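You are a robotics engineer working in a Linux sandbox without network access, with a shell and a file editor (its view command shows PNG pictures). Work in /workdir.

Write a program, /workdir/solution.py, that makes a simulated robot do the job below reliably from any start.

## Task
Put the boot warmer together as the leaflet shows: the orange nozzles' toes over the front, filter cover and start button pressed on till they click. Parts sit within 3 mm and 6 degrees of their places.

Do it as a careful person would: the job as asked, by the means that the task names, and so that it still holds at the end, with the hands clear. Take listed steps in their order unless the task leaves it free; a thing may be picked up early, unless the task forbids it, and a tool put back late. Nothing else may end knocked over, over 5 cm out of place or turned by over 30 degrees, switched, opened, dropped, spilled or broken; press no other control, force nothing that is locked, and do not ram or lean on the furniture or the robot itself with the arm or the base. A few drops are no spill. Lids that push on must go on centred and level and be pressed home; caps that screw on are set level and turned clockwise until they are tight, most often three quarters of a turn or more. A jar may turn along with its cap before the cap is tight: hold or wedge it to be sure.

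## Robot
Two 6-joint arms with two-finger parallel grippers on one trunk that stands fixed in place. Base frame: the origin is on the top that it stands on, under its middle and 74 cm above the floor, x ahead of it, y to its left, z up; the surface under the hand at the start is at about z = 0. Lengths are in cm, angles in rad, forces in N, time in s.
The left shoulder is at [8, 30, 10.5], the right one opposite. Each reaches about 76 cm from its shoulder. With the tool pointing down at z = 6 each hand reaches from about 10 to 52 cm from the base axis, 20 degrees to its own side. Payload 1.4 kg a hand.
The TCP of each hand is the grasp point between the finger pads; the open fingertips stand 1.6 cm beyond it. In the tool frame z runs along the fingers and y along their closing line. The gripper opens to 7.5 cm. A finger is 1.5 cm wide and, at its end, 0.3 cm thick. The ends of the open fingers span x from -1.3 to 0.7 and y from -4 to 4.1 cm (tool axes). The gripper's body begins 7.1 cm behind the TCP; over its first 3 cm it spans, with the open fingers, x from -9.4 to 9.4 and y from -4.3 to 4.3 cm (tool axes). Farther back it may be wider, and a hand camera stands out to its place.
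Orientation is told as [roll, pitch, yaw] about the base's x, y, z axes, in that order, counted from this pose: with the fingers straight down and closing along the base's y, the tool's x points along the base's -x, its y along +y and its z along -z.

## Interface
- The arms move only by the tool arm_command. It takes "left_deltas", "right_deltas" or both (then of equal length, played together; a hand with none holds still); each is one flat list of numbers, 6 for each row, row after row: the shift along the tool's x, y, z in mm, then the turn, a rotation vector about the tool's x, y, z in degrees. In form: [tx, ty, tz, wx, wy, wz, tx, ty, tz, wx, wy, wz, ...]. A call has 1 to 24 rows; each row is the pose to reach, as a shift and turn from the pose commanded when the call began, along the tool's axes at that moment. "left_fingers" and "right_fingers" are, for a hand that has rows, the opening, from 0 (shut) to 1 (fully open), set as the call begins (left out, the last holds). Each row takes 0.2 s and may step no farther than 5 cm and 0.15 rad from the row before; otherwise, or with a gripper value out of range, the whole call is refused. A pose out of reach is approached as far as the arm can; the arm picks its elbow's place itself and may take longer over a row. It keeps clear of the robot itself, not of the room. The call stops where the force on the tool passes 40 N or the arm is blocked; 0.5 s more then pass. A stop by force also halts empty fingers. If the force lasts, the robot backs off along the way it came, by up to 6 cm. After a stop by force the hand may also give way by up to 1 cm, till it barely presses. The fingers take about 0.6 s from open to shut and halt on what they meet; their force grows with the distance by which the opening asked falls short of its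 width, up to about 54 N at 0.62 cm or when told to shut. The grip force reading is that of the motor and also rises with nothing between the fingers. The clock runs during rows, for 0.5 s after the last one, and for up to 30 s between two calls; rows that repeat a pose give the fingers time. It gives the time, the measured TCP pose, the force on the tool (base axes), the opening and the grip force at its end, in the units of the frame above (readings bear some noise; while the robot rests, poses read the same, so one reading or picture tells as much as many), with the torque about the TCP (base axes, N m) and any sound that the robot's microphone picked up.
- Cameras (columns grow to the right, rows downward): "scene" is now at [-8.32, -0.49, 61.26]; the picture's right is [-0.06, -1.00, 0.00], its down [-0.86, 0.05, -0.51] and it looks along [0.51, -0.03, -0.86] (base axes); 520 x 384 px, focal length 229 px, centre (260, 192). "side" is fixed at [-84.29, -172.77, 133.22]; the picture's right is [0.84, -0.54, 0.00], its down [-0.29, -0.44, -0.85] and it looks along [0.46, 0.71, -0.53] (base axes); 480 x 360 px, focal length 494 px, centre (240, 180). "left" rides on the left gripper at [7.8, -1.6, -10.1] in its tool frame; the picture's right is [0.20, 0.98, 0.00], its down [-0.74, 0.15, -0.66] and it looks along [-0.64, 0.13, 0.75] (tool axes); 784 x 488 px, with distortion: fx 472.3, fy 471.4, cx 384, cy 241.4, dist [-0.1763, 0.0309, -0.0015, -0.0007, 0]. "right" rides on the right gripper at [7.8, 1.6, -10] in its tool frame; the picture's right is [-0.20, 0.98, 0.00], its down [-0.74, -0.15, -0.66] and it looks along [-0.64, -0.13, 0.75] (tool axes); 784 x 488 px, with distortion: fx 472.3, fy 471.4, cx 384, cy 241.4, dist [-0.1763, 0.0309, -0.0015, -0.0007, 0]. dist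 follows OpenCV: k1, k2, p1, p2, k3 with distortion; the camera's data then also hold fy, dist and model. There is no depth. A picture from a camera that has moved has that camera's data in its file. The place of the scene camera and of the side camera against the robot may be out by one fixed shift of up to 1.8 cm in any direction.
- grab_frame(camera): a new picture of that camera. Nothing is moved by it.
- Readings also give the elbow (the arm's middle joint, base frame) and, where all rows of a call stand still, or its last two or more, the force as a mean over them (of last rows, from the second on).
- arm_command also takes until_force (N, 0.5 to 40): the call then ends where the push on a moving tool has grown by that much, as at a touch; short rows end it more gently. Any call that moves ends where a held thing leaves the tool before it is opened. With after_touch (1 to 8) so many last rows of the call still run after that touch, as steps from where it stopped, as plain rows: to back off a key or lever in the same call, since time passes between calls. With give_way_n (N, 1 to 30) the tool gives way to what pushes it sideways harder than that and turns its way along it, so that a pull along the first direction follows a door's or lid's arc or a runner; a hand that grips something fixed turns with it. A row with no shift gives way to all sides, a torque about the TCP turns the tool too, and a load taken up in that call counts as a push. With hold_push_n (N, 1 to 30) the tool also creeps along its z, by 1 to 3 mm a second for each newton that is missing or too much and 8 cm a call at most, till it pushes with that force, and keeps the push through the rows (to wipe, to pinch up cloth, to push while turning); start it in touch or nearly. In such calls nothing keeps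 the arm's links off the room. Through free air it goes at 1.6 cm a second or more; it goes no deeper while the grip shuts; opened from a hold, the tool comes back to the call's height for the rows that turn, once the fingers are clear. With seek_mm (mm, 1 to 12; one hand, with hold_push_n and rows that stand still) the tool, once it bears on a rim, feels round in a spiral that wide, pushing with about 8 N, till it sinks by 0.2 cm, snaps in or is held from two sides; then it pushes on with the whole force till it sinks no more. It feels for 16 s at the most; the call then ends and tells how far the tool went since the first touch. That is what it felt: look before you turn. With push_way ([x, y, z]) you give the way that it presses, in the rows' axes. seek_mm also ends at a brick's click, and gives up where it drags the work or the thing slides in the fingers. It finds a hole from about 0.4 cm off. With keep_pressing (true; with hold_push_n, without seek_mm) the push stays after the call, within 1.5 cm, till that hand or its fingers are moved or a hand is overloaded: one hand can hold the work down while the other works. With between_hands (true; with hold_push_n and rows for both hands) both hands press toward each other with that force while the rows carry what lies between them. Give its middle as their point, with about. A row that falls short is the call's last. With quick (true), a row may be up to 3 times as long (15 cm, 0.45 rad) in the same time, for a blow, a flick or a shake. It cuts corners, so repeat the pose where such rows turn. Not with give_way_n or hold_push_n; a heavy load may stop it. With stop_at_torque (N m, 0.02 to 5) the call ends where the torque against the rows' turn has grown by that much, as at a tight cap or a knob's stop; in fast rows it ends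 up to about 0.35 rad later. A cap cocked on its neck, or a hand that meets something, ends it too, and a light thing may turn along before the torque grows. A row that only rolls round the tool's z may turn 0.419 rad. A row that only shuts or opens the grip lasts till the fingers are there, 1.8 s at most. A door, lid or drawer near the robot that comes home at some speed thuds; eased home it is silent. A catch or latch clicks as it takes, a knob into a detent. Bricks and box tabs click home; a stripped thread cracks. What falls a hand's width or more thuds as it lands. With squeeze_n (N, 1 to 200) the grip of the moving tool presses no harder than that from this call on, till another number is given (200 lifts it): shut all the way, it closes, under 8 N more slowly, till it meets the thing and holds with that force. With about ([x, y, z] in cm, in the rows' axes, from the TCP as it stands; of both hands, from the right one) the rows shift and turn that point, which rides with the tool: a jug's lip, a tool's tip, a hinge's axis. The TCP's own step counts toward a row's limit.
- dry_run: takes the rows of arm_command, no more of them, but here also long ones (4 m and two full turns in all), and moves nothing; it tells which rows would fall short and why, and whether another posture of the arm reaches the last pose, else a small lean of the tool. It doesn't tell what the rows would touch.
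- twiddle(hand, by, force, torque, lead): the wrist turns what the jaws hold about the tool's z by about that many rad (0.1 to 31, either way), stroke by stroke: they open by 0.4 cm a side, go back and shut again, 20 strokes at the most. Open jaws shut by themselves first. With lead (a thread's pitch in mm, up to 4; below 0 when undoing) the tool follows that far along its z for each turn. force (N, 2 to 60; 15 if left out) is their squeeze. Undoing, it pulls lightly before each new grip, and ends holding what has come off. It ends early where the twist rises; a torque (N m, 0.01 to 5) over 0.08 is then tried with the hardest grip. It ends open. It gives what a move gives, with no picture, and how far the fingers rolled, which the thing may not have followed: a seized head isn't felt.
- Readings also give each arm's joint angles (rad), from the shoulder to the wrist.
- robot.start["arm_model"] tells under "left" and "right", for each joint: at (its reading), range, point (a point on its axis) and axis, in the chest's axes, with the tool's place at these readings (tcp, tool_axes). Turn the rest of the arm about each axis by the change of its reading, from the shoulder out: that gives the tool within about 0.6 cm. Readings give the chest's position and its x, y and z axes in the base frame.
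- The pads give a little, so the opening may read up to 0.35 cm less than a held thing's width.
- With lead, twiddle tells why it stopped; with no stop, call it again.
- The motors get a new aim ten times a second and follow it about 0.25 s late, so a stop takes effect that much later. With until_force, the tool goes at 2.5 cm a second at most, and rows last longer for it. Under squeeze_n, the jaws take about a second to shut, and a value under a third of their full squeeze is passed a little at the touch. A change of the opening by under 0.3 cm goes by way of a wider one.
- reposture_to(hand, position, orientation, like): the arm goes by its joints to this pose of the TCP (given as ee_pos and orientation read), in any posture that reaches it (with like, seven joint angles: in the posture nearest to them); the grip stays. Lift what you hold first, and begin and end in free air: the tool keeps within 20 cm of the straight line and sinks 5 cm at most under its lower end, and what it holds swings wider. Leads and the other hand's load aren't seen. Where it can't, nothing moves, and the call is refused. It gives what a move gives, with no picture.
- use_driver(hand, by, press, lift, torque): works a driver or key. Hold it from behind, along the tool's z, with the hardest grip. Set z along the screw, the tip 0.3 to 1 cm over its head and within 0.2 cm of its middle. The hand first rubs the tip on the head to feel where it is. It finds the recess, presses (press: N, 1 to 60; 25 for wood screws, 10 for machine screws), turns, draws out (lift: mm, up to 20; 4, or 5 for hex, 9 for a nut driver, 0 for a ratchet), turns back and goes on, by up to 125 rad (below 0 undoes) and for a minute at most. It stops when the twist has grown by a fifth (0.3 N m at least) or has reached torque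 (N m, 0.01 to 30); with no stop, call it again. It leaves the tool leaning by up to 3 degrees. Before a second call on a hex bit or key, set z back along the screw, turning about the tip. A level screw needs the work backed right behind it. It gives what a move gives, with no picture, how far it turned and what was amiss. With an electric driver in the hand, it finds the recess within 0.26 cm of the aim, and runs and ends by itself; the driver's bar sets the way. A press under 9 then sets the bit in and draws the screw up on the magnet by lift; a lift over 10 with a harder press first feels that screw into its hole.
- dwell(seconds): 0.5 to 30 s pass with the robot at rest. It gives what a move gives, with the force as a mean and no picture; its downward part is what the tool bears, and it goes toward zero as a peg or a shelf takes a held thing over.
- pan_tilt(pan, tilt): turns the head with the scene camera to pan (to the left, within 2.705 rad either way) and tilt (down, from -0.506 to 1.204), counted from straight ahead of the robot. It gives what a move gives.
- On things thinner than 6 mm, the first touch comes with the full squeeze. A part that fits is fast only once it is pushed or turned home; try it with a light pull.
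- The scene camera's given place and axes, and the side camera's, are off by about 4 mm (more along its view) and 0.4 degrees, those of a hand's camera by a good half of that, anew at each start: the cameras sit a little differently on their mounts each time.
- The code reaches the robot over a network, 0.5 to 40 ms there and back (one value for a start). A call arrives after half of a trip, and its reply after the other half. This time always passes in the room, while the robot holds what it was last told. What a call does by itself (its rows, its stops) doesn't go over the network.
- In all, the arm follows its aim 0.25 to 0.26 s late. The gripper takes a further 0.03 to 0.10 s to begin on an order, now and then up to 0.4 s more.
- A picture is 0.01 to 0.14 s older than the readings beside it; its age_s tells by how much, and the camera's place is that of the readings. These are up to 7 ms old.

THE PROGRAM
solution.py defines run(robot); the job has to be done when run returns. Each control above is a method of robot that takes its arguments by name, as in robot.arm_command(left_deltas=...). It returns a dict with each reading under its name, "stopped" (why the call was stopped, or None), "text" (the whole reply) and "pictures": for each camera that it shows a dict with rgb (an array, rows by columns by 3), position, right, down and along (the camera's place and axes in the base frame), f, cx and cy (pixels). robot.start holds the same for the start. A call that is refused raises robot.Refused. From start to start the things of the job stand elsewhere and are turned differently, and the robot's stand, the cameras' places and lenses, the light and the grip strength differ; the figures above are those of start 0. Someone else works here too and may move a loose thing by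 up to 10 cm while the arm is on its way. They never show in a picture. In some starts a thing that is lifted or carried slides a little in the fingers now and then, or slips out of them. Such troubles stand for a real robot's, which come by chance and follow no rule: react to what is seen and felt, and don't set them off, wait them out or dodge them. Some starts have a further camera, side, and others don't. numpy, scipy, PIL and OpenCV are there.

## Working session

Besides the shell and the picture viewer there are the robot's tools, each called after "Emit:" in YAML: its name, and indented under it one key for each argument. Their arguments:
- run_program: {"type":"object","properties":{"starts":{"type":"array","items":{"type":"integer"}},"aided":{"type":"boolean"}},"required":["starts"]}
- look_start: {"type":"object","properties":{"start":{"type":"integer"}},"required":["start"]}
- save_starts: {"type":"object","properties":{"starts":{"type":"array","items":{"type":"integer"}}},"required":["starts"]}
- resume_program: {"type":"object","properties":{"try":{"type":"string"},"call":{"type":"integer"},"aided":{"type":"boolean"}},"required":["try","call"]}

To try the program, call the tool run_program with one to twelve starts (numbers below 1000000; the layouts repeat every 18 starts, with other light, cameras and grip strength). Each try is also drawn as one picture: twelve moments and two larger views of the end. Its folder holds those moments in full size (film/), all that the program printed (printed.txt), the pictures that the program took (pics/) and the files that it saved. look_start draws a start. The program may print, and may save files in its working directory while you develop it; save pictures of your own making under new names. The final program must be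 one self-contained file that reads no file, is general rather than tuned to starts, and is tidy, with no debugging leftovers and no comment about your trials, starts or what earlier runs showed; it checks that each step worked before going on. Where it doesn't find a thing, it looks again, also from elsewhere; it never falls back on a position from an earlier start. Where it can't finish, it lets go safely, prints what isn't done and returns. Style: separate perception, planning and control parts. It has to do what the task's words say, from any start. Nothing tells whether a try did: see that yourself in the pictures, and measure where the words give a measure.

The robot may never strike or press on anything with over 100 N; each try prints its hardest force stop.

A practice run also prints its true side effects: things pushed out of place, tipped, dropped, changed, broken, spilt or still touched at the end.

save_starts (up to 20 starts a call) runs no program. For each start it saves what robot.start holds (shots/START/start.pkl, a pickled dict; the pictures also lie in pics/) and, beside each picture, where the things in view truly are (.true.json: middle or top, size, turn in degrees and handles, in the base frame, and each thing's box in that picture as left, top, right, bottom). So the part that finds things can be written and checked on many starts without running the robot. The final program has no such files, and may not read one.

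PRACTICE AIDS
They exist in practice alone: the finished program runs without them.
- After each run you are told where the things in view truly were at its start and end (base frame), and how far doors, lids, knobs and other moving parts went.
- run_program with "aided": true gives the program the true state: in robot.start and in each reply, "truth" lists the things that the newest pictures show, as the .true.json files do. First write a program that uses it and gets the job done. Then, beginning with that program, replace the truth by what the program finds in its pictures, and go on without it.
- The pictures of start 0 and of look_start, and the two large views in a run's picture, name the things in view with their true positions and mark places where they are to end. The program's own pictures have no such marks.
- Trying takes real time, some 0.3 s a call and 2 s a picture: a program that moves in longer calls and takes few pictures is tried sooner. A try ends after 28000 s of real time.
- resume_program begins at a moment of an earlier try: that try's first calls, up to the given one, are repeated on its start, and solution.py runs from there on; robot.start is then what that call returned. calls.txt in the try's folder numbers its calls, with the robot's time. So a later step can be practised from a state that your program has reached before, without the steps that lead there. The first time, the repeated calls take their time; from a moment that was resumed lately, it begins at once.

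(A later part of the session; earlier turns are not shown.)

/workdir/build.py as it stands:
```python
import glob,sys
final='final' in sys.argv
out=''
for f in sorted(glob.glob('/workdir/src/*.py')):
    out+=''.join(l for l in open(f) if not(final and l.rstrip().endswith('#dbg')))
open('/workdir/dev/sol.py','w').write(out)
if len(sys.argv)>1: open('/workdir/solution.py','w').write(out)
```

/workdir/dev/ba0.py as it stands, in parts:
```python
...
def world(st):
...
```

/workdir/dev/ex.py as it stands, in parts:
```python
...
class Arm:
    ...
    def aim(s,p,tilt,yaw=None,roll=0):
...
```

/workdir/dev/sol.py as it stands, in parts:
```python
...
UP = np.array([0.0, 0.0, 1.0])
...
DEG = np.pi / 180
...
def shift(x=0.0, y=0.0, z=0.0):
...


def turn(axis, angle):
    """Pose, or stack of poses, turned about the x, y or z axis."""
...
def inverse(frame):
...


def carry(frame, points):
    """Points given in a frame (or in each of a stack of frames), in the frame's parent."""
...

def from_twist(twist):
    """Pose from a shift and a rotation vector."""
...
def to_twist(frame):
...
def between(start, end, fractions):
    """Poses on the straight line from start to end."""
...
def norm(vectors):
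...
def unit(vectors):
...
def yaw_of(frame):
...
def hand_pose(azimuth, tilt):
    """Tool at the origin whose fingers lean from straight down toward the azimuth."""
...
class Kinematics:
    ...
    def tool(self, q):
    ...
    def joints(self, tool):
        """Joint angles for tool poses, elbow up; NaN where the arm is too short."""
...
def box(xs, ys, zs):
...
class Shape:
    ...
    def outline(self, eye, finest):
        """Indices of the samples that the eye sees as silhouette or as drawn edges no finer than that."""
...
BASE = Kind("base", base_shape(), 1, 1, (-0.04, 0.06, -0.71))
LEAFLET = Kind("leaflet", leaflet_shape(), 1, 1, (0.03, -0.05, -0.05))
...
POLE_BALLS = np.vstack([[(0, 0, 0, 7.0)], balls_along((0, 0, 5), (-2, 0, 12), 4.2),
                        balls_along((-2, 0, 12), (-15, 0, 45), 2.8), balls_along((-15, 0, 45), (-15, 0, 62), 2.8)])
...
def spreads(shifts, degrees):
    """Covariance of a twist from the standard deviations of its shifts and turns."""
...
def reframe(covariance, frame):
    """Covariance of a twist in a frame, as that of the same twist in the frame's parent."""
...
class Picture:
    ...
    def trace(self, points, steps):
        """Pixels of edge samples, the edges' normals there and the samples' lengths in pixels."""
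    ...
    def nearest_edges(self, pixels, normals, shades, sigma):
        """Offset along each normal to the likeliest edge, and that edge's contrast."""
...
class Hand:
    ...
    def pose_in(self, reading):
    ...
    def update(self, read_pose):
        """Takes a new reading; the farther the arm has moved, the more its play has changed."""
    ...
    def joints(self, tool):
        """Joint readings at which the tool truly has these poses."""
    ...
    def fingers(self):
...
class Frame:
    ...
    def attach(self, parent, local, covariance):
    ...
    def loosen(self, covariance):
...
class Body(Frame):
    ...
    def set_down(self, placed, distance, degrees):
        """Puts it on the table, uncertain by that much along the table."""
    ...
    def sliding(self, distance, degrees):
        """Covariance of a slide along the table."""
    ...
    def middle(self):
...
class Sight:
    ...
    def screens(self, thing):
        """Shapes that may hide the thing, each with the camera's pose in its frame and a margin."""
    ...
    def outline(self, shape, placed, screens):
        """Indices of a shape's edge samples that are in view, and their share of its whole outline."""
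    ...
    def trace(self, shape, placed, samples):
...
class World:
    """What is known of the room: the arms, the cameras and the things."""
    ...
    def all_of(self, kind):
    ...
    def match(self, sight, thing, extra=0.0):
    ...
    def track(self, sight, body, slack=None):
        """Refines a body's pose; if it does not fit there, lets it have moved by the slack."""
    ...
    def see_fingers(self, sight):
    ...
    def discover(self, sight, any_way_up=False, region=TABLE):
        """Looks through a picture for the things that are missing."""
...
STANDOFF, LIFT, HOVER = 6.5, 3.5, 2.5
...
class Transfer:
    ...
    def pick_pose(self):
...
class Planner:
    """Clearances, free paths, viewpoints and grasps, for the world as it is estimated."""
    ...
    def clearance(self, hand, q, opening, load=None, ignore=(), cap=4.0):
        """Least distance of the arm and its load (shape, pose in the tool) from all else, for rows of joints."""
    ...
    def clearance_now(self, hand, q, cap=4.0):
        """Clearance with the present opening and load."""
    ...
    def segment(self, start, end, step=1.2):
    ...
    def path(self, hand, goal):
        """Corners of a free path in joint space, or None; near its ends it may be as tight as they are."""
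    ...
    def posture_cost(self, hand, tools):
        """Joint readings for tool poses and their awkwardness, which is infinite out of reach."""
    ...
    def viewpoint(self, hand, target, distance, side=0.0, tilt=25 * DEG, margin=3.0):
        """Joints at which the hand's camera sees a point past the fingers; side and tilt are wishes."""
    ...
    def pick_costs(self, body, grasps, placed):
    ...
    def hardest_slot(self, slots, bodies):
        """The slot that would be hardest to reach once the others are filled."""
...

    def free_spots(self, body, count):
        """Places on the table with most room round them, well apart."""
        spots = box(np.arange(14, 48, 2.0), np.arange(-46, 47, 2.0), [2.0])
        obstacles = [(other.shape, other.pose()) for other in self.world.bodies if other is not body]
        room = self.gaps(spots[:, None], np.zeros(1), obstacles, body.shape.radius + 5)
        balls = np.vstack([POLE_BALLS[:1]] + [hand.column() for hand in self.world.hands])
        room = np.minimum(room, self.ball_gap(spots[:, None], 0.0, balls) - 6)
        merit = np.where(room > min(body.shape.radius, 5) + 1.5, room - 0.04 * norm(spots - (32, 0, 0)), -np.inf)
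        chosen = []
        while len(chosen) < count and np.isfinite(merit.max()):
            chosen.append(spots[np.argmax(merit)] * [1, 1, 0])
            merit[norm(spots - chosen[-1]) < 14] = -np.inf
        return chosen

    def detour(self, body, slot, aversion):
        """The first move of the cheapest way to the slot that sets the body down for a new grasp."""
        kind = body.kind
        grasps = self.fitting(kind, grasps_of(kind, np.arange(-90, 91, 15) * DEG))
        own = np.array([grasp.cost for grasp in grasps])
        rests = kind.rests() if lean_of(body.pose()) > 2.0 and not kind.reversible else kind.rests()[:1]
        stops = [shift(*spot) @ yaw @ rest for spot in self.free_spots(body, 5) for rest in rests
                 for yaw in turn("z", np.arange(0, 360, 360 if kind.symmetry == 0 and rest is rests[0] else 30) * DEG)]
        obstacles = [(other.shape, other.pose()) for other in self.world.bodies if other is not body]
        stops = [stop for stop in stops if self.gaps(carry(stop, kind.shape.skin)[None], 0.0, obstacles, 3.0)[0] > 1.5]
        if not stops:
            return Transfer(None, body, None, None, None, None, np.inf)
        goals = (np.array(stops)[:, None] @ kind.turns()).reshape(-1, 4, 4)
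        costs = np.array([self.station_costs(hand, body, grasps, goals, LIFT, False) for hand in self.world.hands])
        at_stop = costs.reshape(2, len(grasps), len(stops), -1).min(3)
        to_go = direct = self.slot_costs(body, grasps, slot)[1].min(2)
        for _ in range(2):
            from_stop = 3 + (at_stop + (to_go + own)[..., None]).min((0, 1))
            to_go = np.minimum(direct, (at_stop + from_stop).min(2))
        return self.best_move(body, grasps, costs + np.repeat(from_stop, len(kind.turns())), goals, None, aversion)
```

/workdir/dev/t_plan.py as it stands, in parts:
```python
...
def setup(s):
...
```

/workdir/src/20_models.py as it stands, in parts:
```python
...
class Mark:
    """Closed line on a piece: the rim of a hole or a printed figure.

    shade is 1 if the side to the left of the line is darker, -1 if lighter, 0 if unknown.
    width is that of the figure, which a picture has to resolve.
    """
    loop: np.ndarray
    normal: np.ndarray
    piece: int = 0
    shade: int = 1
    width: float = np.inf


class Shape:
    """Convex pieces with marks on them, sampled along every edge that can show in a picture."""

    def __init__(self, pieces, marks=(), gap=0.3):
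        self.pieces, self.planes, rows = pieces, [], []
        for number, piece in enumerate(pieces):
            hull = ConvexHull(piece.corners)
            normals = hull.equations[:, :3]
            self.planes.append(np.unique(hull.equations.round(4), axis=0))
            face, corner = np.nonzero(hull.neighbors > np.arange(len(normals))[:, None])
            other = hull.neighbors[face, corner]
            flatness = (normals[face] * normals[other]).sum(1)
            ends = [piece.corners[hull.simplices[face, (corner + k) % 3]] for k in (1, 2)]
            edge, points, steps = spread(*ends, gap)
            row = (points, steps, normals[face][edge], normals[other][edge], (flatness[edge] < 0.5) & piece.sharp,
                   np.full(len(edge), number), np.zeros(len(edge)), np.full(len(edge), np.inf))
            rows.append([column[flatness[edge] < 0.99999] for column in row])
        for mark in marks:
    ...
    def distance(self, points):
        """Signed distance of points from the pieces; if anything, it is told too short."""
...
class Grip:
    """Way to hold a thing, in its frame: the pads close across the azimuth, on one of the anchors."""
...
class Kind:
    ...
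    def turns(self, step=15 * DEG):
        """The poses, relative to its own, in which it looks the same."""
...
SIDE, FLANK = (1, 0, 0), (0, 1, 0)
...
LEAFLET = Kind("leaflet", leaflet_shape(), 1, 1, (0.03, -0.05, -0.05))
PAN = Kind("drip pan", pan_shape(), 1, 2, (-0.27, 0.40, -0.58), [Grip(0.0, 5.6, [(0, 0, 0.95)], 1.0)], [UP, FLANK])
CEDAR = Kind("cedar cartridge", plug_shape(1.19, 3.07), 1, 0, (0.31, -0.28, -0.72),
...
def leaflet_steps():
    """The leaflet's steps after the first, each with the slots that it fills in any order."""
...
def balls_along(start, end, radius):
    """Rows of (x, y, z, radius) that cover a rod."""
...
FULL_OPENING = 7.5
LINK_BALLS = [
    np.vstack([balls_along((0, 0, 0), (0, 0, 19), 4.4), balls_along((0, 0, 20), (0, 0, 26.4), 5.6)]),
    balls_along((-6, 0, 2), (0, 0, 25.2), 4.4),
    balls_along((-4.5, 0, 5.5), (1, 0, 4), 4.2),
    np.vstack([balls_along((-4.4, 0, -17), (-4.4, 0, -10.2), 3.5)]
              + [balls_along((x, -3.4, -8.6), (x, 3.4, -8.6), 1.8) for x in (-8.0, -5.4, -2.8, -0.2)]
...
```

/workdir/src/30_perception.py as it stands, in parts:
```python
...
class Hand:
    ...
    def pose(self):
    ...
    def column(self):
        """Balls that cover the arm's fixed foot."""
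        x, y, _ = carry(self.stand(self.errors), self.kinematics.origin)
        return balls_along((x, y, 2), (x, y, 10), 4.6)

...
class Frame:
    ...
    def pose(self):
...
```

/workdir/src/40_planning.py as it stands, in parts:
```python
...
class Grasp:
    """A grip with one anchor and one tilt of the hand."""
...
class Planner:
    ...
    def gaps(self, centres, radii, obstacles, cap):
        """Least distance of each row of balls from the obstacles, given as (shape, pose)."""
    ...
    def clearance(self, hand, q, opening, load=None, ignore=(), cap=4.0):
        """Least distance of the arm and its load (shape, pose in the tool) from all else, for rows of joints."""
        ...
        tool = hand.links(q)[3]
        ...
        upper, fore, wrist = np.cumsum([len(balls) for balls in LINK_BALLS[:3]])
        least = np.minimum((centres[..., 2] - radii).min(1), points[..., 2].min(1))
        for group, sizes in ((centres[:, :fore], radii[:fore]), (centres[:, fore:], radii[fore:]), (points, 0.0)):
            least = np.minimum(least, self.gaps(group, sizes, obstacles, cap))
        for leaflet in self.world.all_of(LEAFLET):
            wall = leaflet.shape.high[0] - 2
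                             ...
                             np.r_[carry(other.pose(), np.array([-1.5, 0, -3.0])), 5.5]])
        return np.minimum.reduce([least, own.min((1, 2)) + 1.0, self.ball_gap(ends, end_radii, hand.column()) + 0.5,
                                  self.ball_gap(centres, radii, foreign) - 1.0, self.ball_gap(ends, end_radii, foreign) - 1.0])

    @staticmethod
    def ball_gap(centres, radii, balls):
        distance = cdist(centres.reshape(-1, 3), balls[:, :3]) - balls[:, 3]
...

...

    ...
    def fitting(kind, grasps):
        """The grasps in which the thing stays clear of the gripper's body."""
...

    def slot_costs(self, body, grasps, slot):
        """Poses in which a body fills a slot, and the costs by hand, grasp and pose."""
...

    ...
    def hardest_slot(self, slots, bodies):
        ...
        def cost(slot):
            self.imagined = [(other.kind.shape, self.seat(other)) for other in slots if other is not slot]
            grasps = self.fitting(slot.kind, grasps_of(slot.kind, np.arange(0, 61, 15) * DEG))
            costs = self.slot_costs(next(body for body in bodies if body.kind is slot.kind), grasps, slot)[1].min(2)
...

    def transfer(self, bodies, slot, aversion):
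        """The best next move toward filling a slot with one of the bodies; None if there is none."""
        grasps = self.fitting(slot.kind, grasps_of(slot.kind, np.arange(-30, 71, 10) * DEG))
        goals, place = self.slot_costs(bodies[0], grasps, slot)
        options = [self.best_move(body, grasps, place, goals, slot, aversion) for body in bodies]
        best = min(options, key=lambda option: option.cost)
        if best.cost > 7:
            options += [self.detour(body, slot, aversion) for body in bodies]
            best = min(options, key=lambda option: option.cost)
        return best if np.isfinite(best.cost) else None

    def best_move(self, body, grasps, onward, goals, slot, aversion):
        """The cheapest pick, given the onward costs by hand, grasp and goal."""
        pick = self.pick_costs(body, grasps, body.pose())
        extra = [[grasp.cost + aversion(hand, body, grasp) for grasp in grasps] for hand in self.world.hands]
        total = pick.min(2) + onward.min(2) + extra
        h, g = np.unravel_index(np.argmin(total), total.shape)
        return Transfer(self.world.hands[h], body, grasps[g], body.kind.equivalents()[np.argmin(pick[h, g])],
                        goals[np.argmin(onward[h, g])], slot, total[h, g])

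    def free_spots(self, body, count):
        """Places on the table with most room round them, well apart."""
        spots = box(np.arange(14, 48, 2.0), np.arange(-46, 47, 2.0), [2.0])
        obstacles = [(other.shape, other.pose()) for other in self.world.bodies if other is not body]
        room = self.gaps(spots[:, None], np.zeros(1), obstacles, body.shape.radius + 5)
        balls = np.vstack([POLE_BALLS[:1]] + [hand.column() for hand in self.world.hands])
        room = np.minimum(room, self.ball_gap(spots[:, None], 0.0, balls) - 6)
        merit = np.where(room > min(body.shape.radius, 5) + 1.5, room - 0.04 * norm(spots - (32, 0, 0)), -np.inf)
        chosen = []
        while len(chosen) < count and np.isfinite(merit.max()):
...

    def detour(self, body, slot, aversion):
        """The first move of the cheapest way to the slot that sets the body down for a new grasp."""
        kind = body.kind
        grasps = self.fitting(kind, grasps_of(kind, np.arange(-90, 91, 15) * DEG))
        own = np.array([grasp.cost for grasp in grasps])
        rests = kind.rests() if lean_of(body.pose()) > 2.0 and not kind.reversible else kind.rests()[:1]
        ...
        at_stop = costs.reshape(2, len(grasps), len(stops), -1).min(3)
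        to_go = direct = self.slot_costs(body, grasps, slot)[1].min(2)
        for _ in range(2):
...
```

View /workdir/v/a.png

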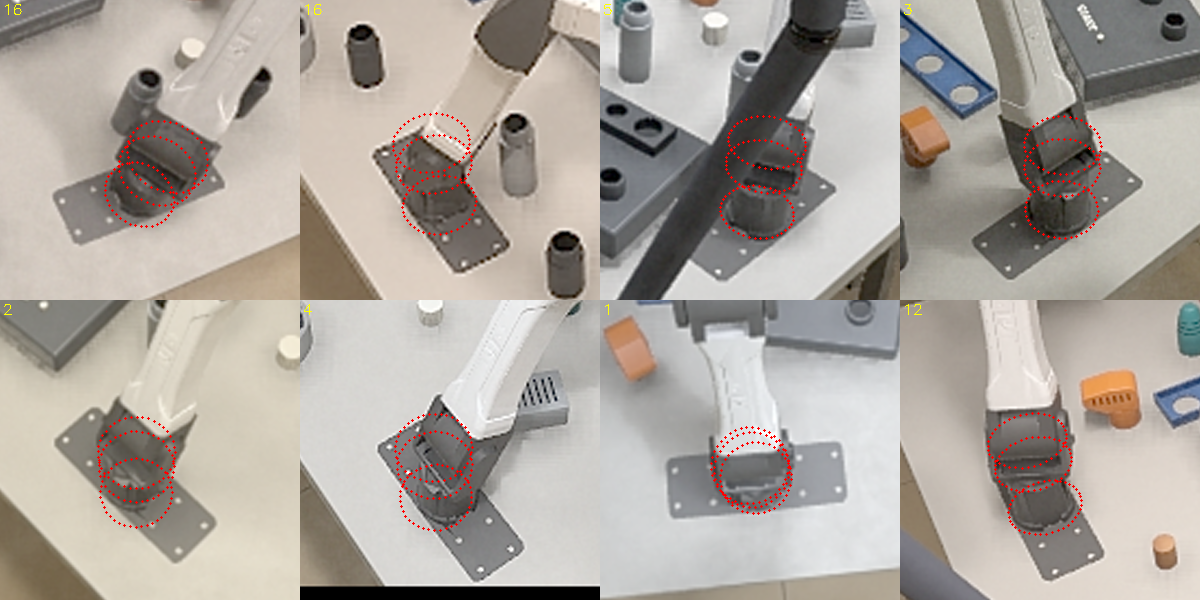

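```bash
cd /workdir; python3 - <<'E'
s=open('src/20_models.py').read()
s=s.replace("    np.vstack([balls_along((0, 0, 0), (0, 0, 19), 4.4), balls_along((0, 0, 20), (0, 0, 26.4), 5.6)]),","    np.vstack([SHOULDER_BALLS, balls_along((0, 0, 9), (0, 0, 19), 4.0), balls_along((0, 0, 20), (0, 0, 26.4), 5.6)]),")
s=s.replace("LINK_BALLS = [","SHOULDER_BALLS = np.vstack([balls_along((0, y, 0), (0, y, 5.5), 3.5) for y in (-1.4, 1.4)])\nLINK_BALLS = [")
s=s.replace("[Grip(0.0, 5.6, [(0, 0, 0.95)], 1.0)], [UP, FLANK])","\n           [Grip(0.0, 5.6, [(x, 0, 0.95) for x in (0, 4, -4, 8, -8)], 1.0)], [UP, FLANK])").replace(", \n           [Grip",",\n           [Grip")
open('src/20_models.py','w').write(s)
s=open('src/30_perception.py').read()
s=s.replace("balls_along((x, y, 2), (x, y, 10), 4.6)","balls_along((x, y, 1.5), (x, y, 7), 4.0)")
open('src/30_perception.py','w').write(s)
s=open('src/40_planning.py').read()
s=s.replace('''    width: float
    cost: float

    @property
    def wide(self):
        """Opening with which to reach round the thing."""
        return min(FULL_OPENING, self.width + 2.2)

    @property
    def loose(self):
        """Opening with which to let go of it."""
        return min(FULL_OPENING, self.width + 1.3)


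def grasps_of(kind, tilts):
    return [Grasp(shift(*anchor) @ hand_pose(grip.azimuth, tilt) @ shift(z=-grip.depth), grip.width,
                  0.4 * rank + 0.4 * (grip.width > 6) + 0.8 * (tilt - 12 * DEG) ** 2)
            for grip in kind.grips for rank, anchor in enumerate(grip.anchors) for tilt in tilts]
''','''    width: float
    wide: float       # opening with which to reach round the thing
    cost: float

    @property
    def loose(self):
        """Opening with which to let go of the thing."""
        return min(self.wide, self.width + 1.3)


def grasps_of(kind, tilts, room):
    """The grasps at these tilts in which the thing stays clear of the gripper's body."""
    grasps = [Grasp(shift(*anchor) @ hand_pose(grip.azimuth, tilt * DEG) @ shift(z=-grip.depth), grip.width,
                    min(FULL_OPENING, grip.width + room),
                    0.25 * norm(np.subtract(anchor, grip.anchors[0])) + 0.8 * ((tilt - 12) * DEG) ** 2
                    + 0.5 * (2.2 - min(room, FULL_OPENING - grip.width)))
              for grip in kind.grips for anchor in grip.anchors for tilt in tilts]
    balls = LINK_BALLS[3]
    return [grasp for grasp in grasps if (kind.shape.distance(carry(grasp.tool, balls[:, :3])) - balls[:, 3]).min() > 0.3]
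''')
a=s.index("    @staticmethod\n    def fitting"); b=s.index("    def slot_costs")
s=s[:a]+s[b:]
s=s.replace("self.fitting(slot.kind, grasps_of(slot.kind, np.arange(0, 61, 15) * DEG))","grasps_of(slot.kind, range(0, 61, 15), 2.2)")
a=s.index("    def transfer("); b=s.index("    def best_move")
s=s[:a]+'''    def transfer(self, bodies, slot, aversion):
        """The best next move toward filling a slot with one of the bodies; None if there is none."""
        options = self.direct_moves(bodies, slot, aversion, 2.2)
        if min(option.cost for option in options) > 2:
            options += self.direct_moves(bodies, slot, aversion, 1.1)
        for room in (2.2, 1.1):
            if min(option.cost for option in options) > 6:
                options += [self.detour(body, slot, aversion, room) for body in bodies]
        best = min(options, key=lambda option: option.cost)
        return best if np.isfinite(best.cost) else None

    def direct_moves(self, bodies, slot, aversion, room):
        grasps = grasps_of(slot.kind, range(-30, 71, 10), room)
        goals, place = self.slot_costs(bodies[0], grasps, slot)
        return [self.best_move(body, grasps, place, goals, slot, aversion) for body in bodies]

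    def make_room(self, body, aversion):
        """A move that takes the nearest loose part away from a body that is hemmed in, or None."""
        def gap(other):
            return self.gaps(carry(body.pose(), body.shape.skin)[None], 0.0, [(other.shape, other.pose())], 9.0)[0]
        loose = [other for other in self.world.bodies if other.kind.grips and other.parent is None and other is not body]
        for other in sorted(loose, key=gap):
            if gap(other) < 7:
                move = self.detour(other, None, aversion, 1.4)
                if np.isfinite(move.cost):
                    return move
        return None

'''+s[b:]
s=s.replace('''    def detour(self, body, slot, aversion):
        """The first move of the cheapest way to the slot that sets the body down for a new grasp."""
        kind = body.kind
        grasps = self.fitting(kind, grasps_of(kind, np.arange(-90, 91, 15) * DEG))
''','''    def detour(self, body, slot, aversion, room):
        """The first move of the cheapest way to the slot (if any) that sets the body down for a new grasp."""
        kind = body.kind
        grasps = grasps_of(kind, range(-90, 91, 15), room)
''')
s=s.replace("to_go = direct = self.slot_costs(body, grasps, slot)[1].min(2)","to_go = direct = self.slot_costs(body, grasps, slot)[1].min(2) if slot else np.zeros((2, len(grasps)))")
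s=s.replace('''        for group, sizes in ((centres[:, :fore], radii[:fore]), (centres[:, fore:], radii[fore:]), (points, 0.0)):
            least = np.minimum(least, self.gaps(group, sizes, obstacles, cap))
''','''        shoulder = len(SHOULDER_BALLS)  # it hardly strays, so a gap there counts threefold
        least = np.minimum.reduce([least, 3 * self.gaps(centres[:, :shoulder], radii[:shoulder], obstacles, cap / 3),
                                   self.gaps(centres[:, shoulder:fore], radii[shoulder:fore], obstacles, cap),
                                   self.gaps(centres[:, fore:], radii[fore:], obstacles, cap),
                                   self.gaps(points, 0.0, obstacles, cap)])
''')
s=s.replace("least = np.minimum((centres[..., 2] - radii).min(1)","least = np.minimum((centres[..., 2] - radii)[:, upper:].min(1)")
s=s.replace('''own.min((1, 2)) + 1.0, self.ball_gap(ends, end_radii, hand.column()) + 0.5,
                                  self.ball_gap(centres, radii, foreign) - 1.0, self.ball_gap(ends, end_radii, foreign) - 1.0])''','''own.min((1, 2)), self.ball_gap(ends, end_radii, hand.column()),
                                  self.ball_gap(centres, radii, foreign) - 1.0, self.ball_gap(ends, end_radii, foreign) - 0.3])''')
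open('src/40_planning.py','w').write(s)
E
python3 build.py; cd dev; (python3 t_plan.py 16 14 > p0.txt 2>&1 &  python3 t_plan.py 4 13 12 > p1.txt 2>&1; wait); cat p0.txt p1.txt
```

```text
16 27s(8) dri:r10/2.7 ced:r10/0.0 air:r10/0.0 sta:r40/1.3 fil:r20/0.2 gre:r20/0.0 gre:r40/0.2 gre:r60/0.8 FAIL-grey tube tea:r30/0.2 tea:r30/0.3 bla:r30/0.2 bla:r30/0.4 ora:r40/1.0 ora>T:l0/4.3 ora:r40/0.8
14 21s(8) dri:l20/0.4 ced:r10/0.0 air:r10/1.1 fil:r10/0.3 sta:r20/0.0 gre:r20/0.0 gre:r20/0.0 gre:l20/0.0 gre:l20/0.1 tea:l30/0.2 tea:r20/0.7 bla:r20/0.3 bla:l30/0.1 ora:r50/1.2 ora:r40/1.6
4 24s(8) dri:l20/2.1 air:l10/0.0 ced:r30/0.1 fil>T:r0/3.3 fil:l20/0.2 sta:l20/0.0 gre:l20/0.0 gre:l20/0.1 gre:r40/0.2 gre:r30/0.1 tea:l30/0.1 tea:r40/0.2 bla:l30/0.1 bla:r40/0.2 ora:l60/1.2 ora>T:l0/4.6 ora:r50/1.3
13 31s(9) dri:l20/1.5 air:l20/0.1 ced:r10/0.0 fil:r10/0.1 sta:l20/0.1 gre:r20/0.0 gre:l20/0.0 gre:r20/0.1 gre:l20/0.0 tea:l40/0.3 tea:r30/0.7 bla:r20/0.4 bla:l30/0.1 ora>T:l0/3.6 ora:r50/0.5 ora>T:r15/4.0 ora:l60/1.0
12 28s(9) dri:l10/1.6 air:l10/0.0 ced:l10/0.1 fil:r50/0.4 sta:l10/0.0 gre:l20/0.0 gre:l20/0.1 gre:l20/0.1 gre:l40/0.4 tea:l20/0.1 tea:r50/0.4 bla:l30/0.1 bla:l30/1.2 ora>T:r15/4.0 ora:l40/0.8 ora>T:l15/4.8 ora:l50/1.7
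```

```bash
cd /workdir/dev; cat > t_p2.py <<'E'
from t_plan import *
W=setup(16); PL=Planner(W)
b=min(W.all_of(GREY),key=lambda b:b.pose()[0,3]); print(b.pose()[:3,3])
W.bodies=[x for x in W.bodies if x.kind in(BASE,LEAFLET,BLACK,TEAL,ORANGE) or x is b]
for other in(-0.45,-1.9):
  for hi,h in enumerate(W.hands):
    W.hands[1-hi].q[0]=other
    out=[]
    for g in grasps_of(GREY,range(-90,91,15),1.1):
        T=b.pose()@GREY.turns()@g.tool; P=np.array([T,T@shift(z=-3.2),T@shift(z=-6.5),shift(z=3.5)@T]); q,c=PL.posture_cost(h,P); ok=np.isfinite(c).all(0)
        if ok.any():
            gp=PL.clearance(h,q[:,ok].reshape(-1,6),g.wide+.4,None,[b]).reshape(4,-1); k=gp.min(0).argmax()
            out.append((round(gp.min(0).max(),1),round(g.tool[2,3],1),round(np.degrees(np.arctan2(g.tool[0,2],-g.tool[2,2]))),int(np.nonzero(ok)[0][k]*15),gp[:,k].round(1).tolist()))
    print(other,h.name,sorted(out)[::-1][:4])
E
python3 t_p2.py | sed 's/np.float64//g'
```

```text
[ 14.4 -33.1   0. ]
-0.45 left [((-0.1), (6.3), 60, 150, [-0.1, 0.9, 2.5, 0.1]), ((-0.3), (4.5), 60, 150, [-0.1, 1.3, 3.0, -0.3]), ((-1.0), (6.3), 75, 135, [-1.0, -0.2, -0.3, 0.1]), ((-2.8), (4.5), 75, 135, [-2.8, -2.0, -1.1, 0.3])]
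-0.45 right [((0.9), (4.5), -15, 210, [0.9, 2.0, 3.2, 1.5]), ((0.1), (4.5), 0, 210, [0.1, 0.6, 1.4, 0.7]), ((-1.4), (4.5), 15, 210, [-1.4, -1.3, -0.6, -0.5]), ((-2.5), (6.3), 15, 240, [-2.5, -1.3, 0.6, -1.2])]
-1.9 left [((-0.2), (4.5), 60, 150, [-0.2, 1.4, 2.7, -0.1]), ((-0.4), (6.3), 60, 150, [-0.1, 1.0, 1.9, -0.4]), ((-1.0), (6.3), 75, 135, [-1.0, -0.2, -0.3, 1.0]), ((-2.8), (4.5), 75, 135, [-2.8, -2.0, -1.1, 0.7])]
-1.9 right [((0.9), (4.5), -15, 210, [0.9, 2.0, 3.2, 1.5]), ((0.1), (4.5), 0, 210, [0.1, 0.6, 1.4, 0.7]), ((-1.4), (4.5), 15, 210, [-1.4, -1.3, -0.6, -0.5]), ((-2.5), (6.3), 15, 240, [-2.5, -1.3, 0.6, -1.2])]
```

```bash
cd /workdir/dev; cat >> t_p2.py <<'E'
print('----')
slot=leaflet_steps()[3][0]
print(PL.free_spots(b,5))
G=grasps_of(GREY,range(-90,91,15),1.1); pc=PL.pick_costs(b,G,b.pose()); print(np.round(pc.min(2),1))
for i in range(4): print(PL.detour(b,leaflet_steps()[3][i],lambda *a:0,1.1).cost)
E
python3 t_p2.py | sed -n '/----/,$p'
```

```text
----
[array([26., 20.,  0.]), array([46.,  4.,  0.]), array([46., 22.,  0.]), array([34., 32.,  0.]), array([46., 40.,  0.])]
[[inf inf inf inf inf inf inf inf inf inf inf inf inf inf inf inf inf inf
  inf inf inf inf inf inf inf inf]
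 [inf inf inf inf inf inf inf inf inf inf inf inf inf inf inf inf inf inf
  0.4 inf inf inf inf inf inf inf]]
inf
inf
inf
inf
```

```bash
cd /workdir; python3 - <<'E'
s=open('src/40_planning.py').read()
a=s.index("    def free_spots"); b=s.index("    def detour")
s=s[:a]+'''    def free_spots(self, body):
        """Places on the table with room round them, a few within easy reach of either arm and of both."""
        spots = box(np.arange(10, 50, 1.5), np.arange(-48, 49, 1.5), [1.0])
        obstacles = [(other.shape, other.pose()) for other in self.world.bodies if other is not body]
        room = self.gaps(spots[:, None], 0.0, obstacles, 10.0)
        balls = np.vstack([POLE_BALLS[:1]] + [hand.column() for hand in self.world.hands])
        room = np.minimum(room, self.ball_gap(spots[:, None], 0.0, balls) - 6)
        room[room < 4.5] = -np.inf
        left, right = (np.abs(norm(spots - hand.kinematics.origin) - 32) for hand in self.world.hands)
        chosen = []
        for stretch in (np.maximum(left, right), left, right) * 2:
            best = np.argmax(room - 0.3 * stretch)
            if np.isfinite(room[best]):
                chosen.append(spots[best] * [1, 1, 0])
                room[norm(spots - chosen[-1]) < 9] = -np.inf
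        return chosen

'''+s[b:]
s=s.replace("self.free_spots(body, 5)","self.free_spots(body)")
open('src/40_planning.py','w').write(s)
E
cat > src/50_control.py <<'E'


# ======================================================================================
# Control
# ======================================================================================

class Setback(Exception):
    """Something did not go as planned; the job looks again and goes on from what it finds."""


class Arm:
    """Moves one hand to true poses and keeps its estimate up to date."""

    ROWS_PER_CALL, LONGEST_ROW, WIDEST_ROW = 24, 3.5, 0.12

    def __init__(self, robot, hand, planner):
        self.robot, self.hand, self.planner, self.name = robot, hand, planner, hand.name
        self.aim = hand.read_pose
        self.reply = robot.start

    def send(self, aims, opening=None, **options):
        """Runs rows given as poses of the kind that the motors read; tells whether all of them ran."""
        if opening is not None:
            options[self.name + "_fingers"] = float(np.clip(opening / FULL_OPENING, 0, 1))
        for first in range(0, len(aims), self.ROWS_PER_CALL):
            chunk = np.array(aims[first:first + self.ROWS_PER_CALL])
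            rows = to_twist(inverse(self.aim) @ chunk) * np.repeat([10, 1 / DEG], 3)
            self.reply = self.robot.arm_command(**{self.name + "_deltas": rows.ravel().tolist()}, **options)
            self.hand.update(self.hand.pose_in(self.reply))
            self.hand.opening = self.reply[self.name + "_opening"]
            self.aim = self.hand.read_pose if self.reply["stopped"] else chunk[-1]
            dbg.moved(self, len(chunk), options)  #dbg
            if self.reply["stopped"]:
                return False
        return True

    def run(self, aims, opening=None):
        if not self.send(aims, opening):
            raise Setback(f"the {self.name} arm was stopped: {self.reply['stopped']}")

    def rows_to(self, aim, step):
        change = to_twist(inverse(self.aim) @ aim)
        count = int(max(norm(change[:3]) / step, norm(change[3:]) / (0.05 * step))) + 1
        return list(between(self.aim, aim, np.arange(1, count + 1) / count))

    def aim_for(self, goal):
        """The aim that brings the tool to a true pose if the arm goes on trailing its aim as it does now."""
        wanted = self.hand.kinematics.tool(self.hand.joints(goal))
        if np.isnan(wanted).any():
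            raise Setback(f"the {self.name} arm cannot reach that far")
        return wanted @ inverse(self.hand.read_pose) @ self.aim

    def glide(self, goal, step=1.2, opening=None):
        """Moves the tool straight to a true pose."""
        rows = self.rows_to(self.aim_for(goal), step)
        self.run(rows + rows[-1:], opening)

    def error(self, goal, point=np.zeros(3)):
        """Distance of a point of the tool from where it should be, and the tool's angle from its goal."""
        now = self.hand.pose()
        return norm(carry(goal, point) - carry(now, point)), norm(to_twist(inverse(now) @ goal)[3:])

    def settle(self, goal, tolerance, point=np.zeros(3)):
        """Repeats a move until the joints' friction has left a point of the tool within the tolerance."""
        for _ in range(6):
            distance, angle = self.error(goal, point)
            if distance < tolerance and angle < 0.8 * DEG + tolerance / 10:
                break
            self.glide(goal)

    def travel(self, goal, opening=None):
        """Follows a free path to joint angles, the slower the tighter it is."""
        corners = self.planner.path(self.hand, goal)
        if corners is None:
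            raise Setback(f"the {self.name} arm finds no free path")
        q = np.vstack([self.planner.segment(*pair, step=0.25) for pair in zip(corners, corners[1:])])
        tools = self.hand.kinematics.tool(q)
        steps = np.repeat(np.clip(self.planner.clearance_now(self.hand, q[::6]), 0.8, self.LONGEST_ROW), 6)[1:len(q)]
        changes = to_twist(inverse(tools[:-1]) @ tools[1:])
        progress = np.cumsum(np.maximum(norm(changes[:, :3]), norm(changes[:, 3:]) * self.LONGEST_ROW / self.WIDEST_ROW) / steps)
        marks = np.linspace(0, progress[-1], int(progress[-1]) + 2)[1:]
        rows = list(tools[1:][np.minimum(np.searchsorted(progress, marks), len(progress) - 1)])
        self.aim = self.hand.read_pose
        self.run(rows + rows[-1:], opening)

    def grip(self, opening, **options):
        self.send([self.aim] * 3, opening, **options)

    def lag(self):
        """How far the aim lies below the tool."""
        return self.hand.read_pose[2, 3] - self.aim[2, 3]
E
cat > src/60_job.py <<'E'


class Job:
    """Finds the parts and puts them together, checking each step."""

    PARKED = np.array([-0.45, -0.6, 1.8, 0.5, np.pi / 2, 0.0])
    SQUEEZE = 35

    def __init__(self, robot):
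        self.robot = robot
        self.world = World(robot.start)
        self.planner = Planner(self.world)
        self.arms = {hand: Arm(robot, hand, self.planner) for hand in self.world.hands}
        self.steps = leaflet_steps()
        self.failures = []
        dbg.start(self)  #dbg

    @property
    def base(self):
        return self.world.all_of(BASE)[0]

    def sight(self, camera):
        reply = self.robot.grab_frame(camera=camera.name)
        dbg.frame(reply)  #dbg
        return self.world.sight(camera, reply["pictures"][camera.name])

    def look(self, camera, slacks=None):
        """Takes a picture and refines what it shows; things with a slack may have moved by that much."""
        slacks = slacks or {}
        sight = self.sight(camera)
        bodies = [body for body in self.world.bodies if not body.lost and body.kind is not LEAFLET]
        eye = camera.pose()[:3, 3]
        matches = {body: self.world.track(sight, body, slacks.get(body))
                   for body in sorted(bodies, key=lambda body: -body.shape.radius / norm(body.middle() - eye))}
        dbg.looked(self, sight)  #dbg
        return sight, matches

    def rise(self, arm):
        """First move, before anything is known: up and back from the table."""
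        start = arm.hand.read_pose
        outward = unit((start[:3, 3] - arm.hand.kinematics.origin) * [1, 1, 0])
        arm.run(arm.rows_to(shift(z=2.5) @ start, 1.5))
        high = shift(*arm.hand.kinematics.origin[:2], 26) @ shift(*33 * outward) @ hand_pose(np.arctan2(*outward[1::-1]), 40 * DEG)
        arm.run(arm.rows_to(high, 2.0))

    def park(self, arm):
        if norm(arm.hand.q - self.PARKED) > 0.15:
            arm.travel(self.PARKED)

    def survey(self):
        for arm in self.arms.values():
            self.rise(arm)
            self.park(arm)
        sight = self.sight(self.world.scene_camera)
        self.world.discover(sight)
        dbg.looked(self, sight)  #dbg

    def calibrate(self, arm):
        """Learns an arm's errors from a few views of the base."""
        for number, (distance, side, tilt) in enumerate(((34, 0, 30), (26, 45, 20), (26, -45, 40))):
            q = self.planner.viewpoint(arm.hand, self.base.middle(), distance, side * DEG, tilt * DEG, 5.0)
            if q is not None:
                arm.travel(q)
                sight, _ = self.look(arm.hand.camera)
                self.world.see_fingers(sight)
        self.park(arm)

    def pick(self, transfer):
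        arm, body, grasp, hand = self.arms[transfer.hand], transfer.body, transfer.grasp, transfer.hand
        arm.travel(hand.joints(transfer.pick_pose() @ shift(z=-STANDOFF)), grasp.wide)
        for back in (2.5, 0.0):
            self.look(hand.camera, {body: body.sliding(1.0, 8)})
            arm.glide(transfer.pick_pose() @ shift(z=-back))
        arm.settle(transfer.pick_pose(), 0.1)
        arm.grip(0, squeeze_n=self.SQUEEZE)
        slip = to_twist(inverse(hand.pose()) @ transfer.pick_pose()) * [1, 0, 1, 0, 1, 0]
        local = from_twist(slip) @ inverse(grasp.tool)
        body.attach(hand, local, reframe(spreads((0.3, 0.1, 0.3), (1.5, 3, 1.5)), inverse(local)))
        hand.held = body
        arm.glide(shift(z=LIFT) @ hand.pose())

    def slipping(self, body):
        return reframe(spreads((0.5, 0.05, 0.5), (0.5, 6, 0.5)), inverse(body.local))

    def place(self, transfer):
        arm, body, slot, hand = self.arms[transfer.hand], transfer.body, transfer.slot, transfer.hand
        facing = inverse(self.planner.seat(slot)) @ transfer.goal if slot else None

        def tool_at(height):
            seat = self.planner.seat(slot) @ turn("z", yaw_of(facing)) if slot else transfer.goal
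            return shift(z=height) @ seat @ inverse(body.local)

        depth = slot.depth if slot else 0.5
        arm.travel(hand.joints(tool_at(depth + HOVER)))
        self.look(hand.camera, {body: self.slipping(body)})
        arm.glide(tool_at(depth + 0.6))
        arm.settle(tool_at(depth + 0.6), 0.08, body.local[:3, 3])
        self.look(hand.camera)
        arm.settle(tool_at(depth + 0.5), 0.05, body.local[:3, 3])
        low = slot.drop if slot else 0.0
        for height in np.linspace(depth + 0.5, low - 0.2, 5)[1:]:
            arm.glide(tool_at(height), 0.4)
            dbg.log("  offset", np.round(to_twist(inverse(tool_at(0) @ body.local) @ body.pose()) * [1, 1, 1, 57, 57, 57], 2))  #dbg
        if slot and slot.clicks:
            before = arm.aim
            for push in np.arange(0.4, 3.0, 0.4):
                arm.send([shift(z=-push) @ before] * 2)
                if "click" in arm.reply["text"]:
                    break
            arm.run(arm.rows_to(before, 1.0))
        arm.grip(transfer.grasp.loose)
        hand.held = None
        if slot:
            body.attach(self.base, inverse(self.base.pose()) @ tool_at(0) @ body.local, spreads(0.1, 1.0))
            slot.part = body
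        else:
            body.set_down(transfer.goal, 0.4, 3)
        self.base.loosen(self.base.sliding(0.2, 0.7))
        arm.glide(hand.pose() @ shift(z=-STANDOFF))
        self.look(hand.camera, {body: spreads((0.3, 0.3, 0.8), 4)})

    def do_step(self, slots):
        while open_slots := [slot for slot in slots if slot.part is None]:
            self.look(self.world.scene_camera)
            loose = [body for body in self.world.bodies if body.parent is None]
            slot = self.planner.hardest_slot(open_slots, loose)
            transfer = self.planner.transfer([body for body in loose if body.kind is slot.kind], slot, lambda *_: 0)
            dbg.transfer(transfer)  #dbg
            self.pick(transfer)
            self.place(transfer)
            self.park(self.arms[transfer.hand])

    def run(self):
        self.survey()
        for arm in self.arms.values():
            self.calibrate(arm)
        for slots in self.steps:
            self.do_step(slots)


def run(robot):
    Job(robot).run()
E
cat > dev/dbg.py <<'E'
import numpy as np, cv2, pickle, time, os
from scipy.spatial.transform import Rotation as Rot
LOG=[None]; CAND=[]; TRACK=[]; ST=dict(n=0,calls=0,truth=None,t0=time.time(),job=None,data=None)
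np.set_printoptions(suppress=True,linewidth=200)
SAVE=os.environ.get('NOSAVE') is None
def log(*a):
    if LOG[0] is None: LOG[0]=open('log.txt','w')
    print(*a,file=LOG[0],flush=True)
def start(job): ST['job']=job
def candidate(kind,level,match,colour,merit): CAND.append((kind.name,level,match.support,match.shown,colour,merit))
def name(b): return b.kind.name.split()[0 if b.kind.name.split()[0] not in('filter','start','drip') else 1][:5] if hasattr(b,'kind') else 'fing'
def tracked(sight,body,match):
    if match: TRACK.append(f'{name(body)}:{match.support:.2f}/{match.shown:.1f}')
def frame(reply): ST['truth']=reply.get('truth'); ST['calls']+=1; ST['data']=reply['pictures']
def tw(T): return np.r_[T[:3,3],np.degrees(Rot.from_matrix(T[:3,:3]).as_rotvec())]
def moved(arm,n,opt):
    ST['calls']+=1; r=arm.reply; h=arm.name; H=arm.hand
    ex={k:v for k,v in r.items() if not k.startswith(('left_','right_','chest','head')) and k not in('text','pictures','truth','time','stopped')}
    d=H.read_pose[:3,3]-arm.aim[:3,3]; a=np.degrees(Rot.from_matrix(H.read_pose[:3,:3]@arm.aim[:3,:3].T).as_rotvec())
    log(f"#{ST['calls']} {r['time']:.0f} {h[0]} n{n}",np.round(H.pose()[:3,3],2),'lag',np.round(d,2),np.round(a,1),'F',np.round(r[h+'_wrist_force']).astype(int),f"o{r[h+'_opening']} g{r[h+'_grip_force']:.0f}",{k.split('_')[-1]:(round(v,2) if isinstance(v,float) else v) for k,v in opt.items()} or '',r['stopped'] or '',ex or '')
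    with open('moves.pkl','ab') as f: pickle.dump(dict(h=h,aim=arm.aim,read=H.read_pose,r={k:v for k,v in r.items() if k!='pictures'},n=n,opt=opt,call=ST['calls']),f)
def transfer(T):
    if T is None: log('TRANSFER none'); return
    log(f"TRANSFER {T.body.kind.name} {T.hand.name} at {np.round(T.body.pose()[:3,3],1)} -> {'slot' if T.slot else 'table'} {np.round(T.goal[:3,3],1)} tilt {np.degrees(np.arctan2(np.hypot(*T.grasp.tool[:2,2]),-T.grasp.tool[2,2])):.0f} wide {T.grasp.wide:.1f} cost {T.cost:.1f} real {time.time()-ST['t0']:.0f}s")
NAME={'boot warmer base':'base','drip pan':'drip pan','long grey tube':'grey tube','short black tube':'black tube','orange boot nozzle':'orange nozzle','teal glove nozzle':'teal nozzle','air filter':'air filter','cedar cartridge':'cedar cartridge','filter cover':'filter cover','start button':'start button'}
def looked(job,sight):
    W=job.world; out=[]
    T=ST['truth']
    if isinstance(T,dict): T=T.get('things')
    for t in T or []:
        c=[b for b in W.bodies if b.kind.name==NAME.get(t['name'])]
        if c:
            b=min(c,key=lambda b:np.linalg.norm(b.middle()-t['centre'])); d=b.middle()-t['centre']
            if b.parent in W.hands or b.kind.name=='base' or np.linalg.norm(d)>1.5: out.append(f"{name(b)}{np.round(d,2)}t{t.get('tilt')}/{np.degrees(np.arccos(min(1,b.pose()[2,2]))):.1f}")
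    log(f"#{ST['calls']} LOOK {ST['n']} {sight.camera.name}",' '.join(TRACK),'| err' if out else '',*out); TRACK.clear()
    if SAVE:
        os.makedirs('ov',exist_ok=True); cv2.imwrite(f"ov/{ST['n']:03d}.jpg",overlay(sight,scale=2 if sight.camera.name=='scene' else 1.5),[1,85])
        with open('looks.pkl','ab') as f: pickle.dump(dict(n=ST['n'],call=ST['calls'],cam=sight.camera.name,eye=sight.camera.pose(),truth=T,bodies=[(b.kind.name,b.pose(),b.lost) for b in W.bodies],hands=[(h.q.copy(),h.errors.copy(),h.opening,h.pose(),h.camera.local) for h in W.hands]),f)
    ST['n']+=1
def overlay(sight,things=None,scale=2,gamma=0.7):
    pic=sight.picture; inv=np.linalg.inv
    im=cv2.resize(((pic.rgb[...,::-1]/255.)**gamma*255).astype('uint8'),None,fx=scale,fy=scale,interpolation=cv2.INTER_CUBIC)
    eye=sight.camera.pose()
    if things is None: things=[b for b in sight.world.bodies if not b.lost]+(sight.camera.parent.fingers() if sight.camera.name!='scene' else [])
    for b in things:
        P=inv(eye)@b.pose(); sm,_=sight.outline(b.shape,P,sight.screens(b))
        if len(sm)<2: continue
        u,n,L=sight.trace(b.shape,P,sm); o,c=pic.nearest_edges(u,n,b.shape.shade[sm],1.2)
        for p,a,g in zip(u,o,c): cv2.circle(im,tuple(np.round((p*scale+(scale-1)/2)*4).astype(int)),4,(0,255,0) if g>0.014 and abs(a)<1.1 else (0,0,255),-1,cv2.LINE_AA,2)
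    return im[::-1,::-1].copy() if pic.lens.any() else im
E
python3 build.py dev; cd dev; python3 t_plan.py 16; cd ..
```

```text
16 23s(9) dri:r10/2.7 ced:r10/0.0 air:r10/0.0 sta:r40/1.3 fil:r20/0.2 gre:r20/0.0 gre:r40/0.2 gre:r60/0.8 gre>T:r15/4.3 gre:r20/0.0 tea:r30/0.2 tea:r30/0.3 bla:r30/0.2 bla:r30/0.3 ora:r40/1.0 ora>T:r15/4.2 ora:r40/0.8
```

Emit:
run_program:
  starts: [12]
  aided: true

```text
start 12: the program ran to its end; ended at 755 s after 579 calls; force stops 0; side effects: none; picture: runs/008_start12/film.png
truly, at the start (base frame, cm): boot warmer base middle [35.0, 16.4, 3.6], turned -91.0 degrees; drip pan middle [37.8, 36.9, 0.8], turned 0.0 degrees; long grey tube middle [58.1, 56.1, 5.2], turned -117.0 degrees; long grey tube middle [52.0, 45.2, 5.2], turned 42.0 degrees; long grey tube middle [48.0, 10.3, 5.2], turned 87.0 degrees; long grey tube middle [42.2, -3.2, 5.2], turned -1.0 degrees; short black tube middle [49.2, 23.7, 3.7], turned 102.0 degrees; orange boot nozzle middle [18.4, 39.3, 3.2], turned -108.0 degrees; teal glove nozzle middle [32.8, 46.9, 3.4], turned -116.0 degrees; short black tube middle [13.9, -3.7, 3.7], turned 76.0 degrees; orange boot nozzle middle [39.2, -12.8, 3.2], turned -115.0 degrees; teal glove nozzle middle [33.2, -4.3, 3.4], turned -131.0 degrees; air filter middle [25.4, -3.5, 1.6], turned 119.0 degrees; cedar cartridge middle [14.6, 16.2, 1.6], turned -101.0 degrees; filter cover middle [33.8, -21.5, 1.9], turned 17.0 degrees; start button middle [39.3, 55.4, 0.9], turned -67.0 degrees
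truly, at the end (base frame, cm): boot warmer base middle [35.0, 16.4, 3.6], turned -91.0 degrees; drip pan middle [39.2, 16.4, 5.8], turned -91.0 degrees; long grey tube middle [39.2, 5.5, 10.6], turned -150.0 degrees; long grey tube middle [39.4, 27.1, 10.6], turned 28.0 degrees; long grey tube middle [39.4, 19.9, 10.6], turned 89.0 degrees; long grey tube middle [39.2, 12.7, 10.6], turned 43.0 degrees; short black tube middle [39.3, 5.5, 17.6], turned 161.0 degrees; orange boot nozzle middle [39.0, 4.3, 22.6], turned -17.0 degrees; teal glove nozzle middle [39.4, 19.9, 17.3], turned -176.0 degrees; short black tube middle [39.4, 27.1, 17.6], turned 147.0 degrees; orange boot nozzle middle [39.4, 25.8, 22.6], turned -2.0 degrees; teal glove nozzle middle [39.3, 12.8, 17.3], turned -117.0 degrees; air filter middle [30.3, 25.5, 6.6], turned 156.0 degrees; cedar cartridge middle [30.2, 21.2, 6.6], turned -114.0 degrees; filter cover middle [30.3, 23.9, 7.8], turned 89.0 degrees; start button middle [30.1, 6.7, 6.3], turned -154.0 degrees
```

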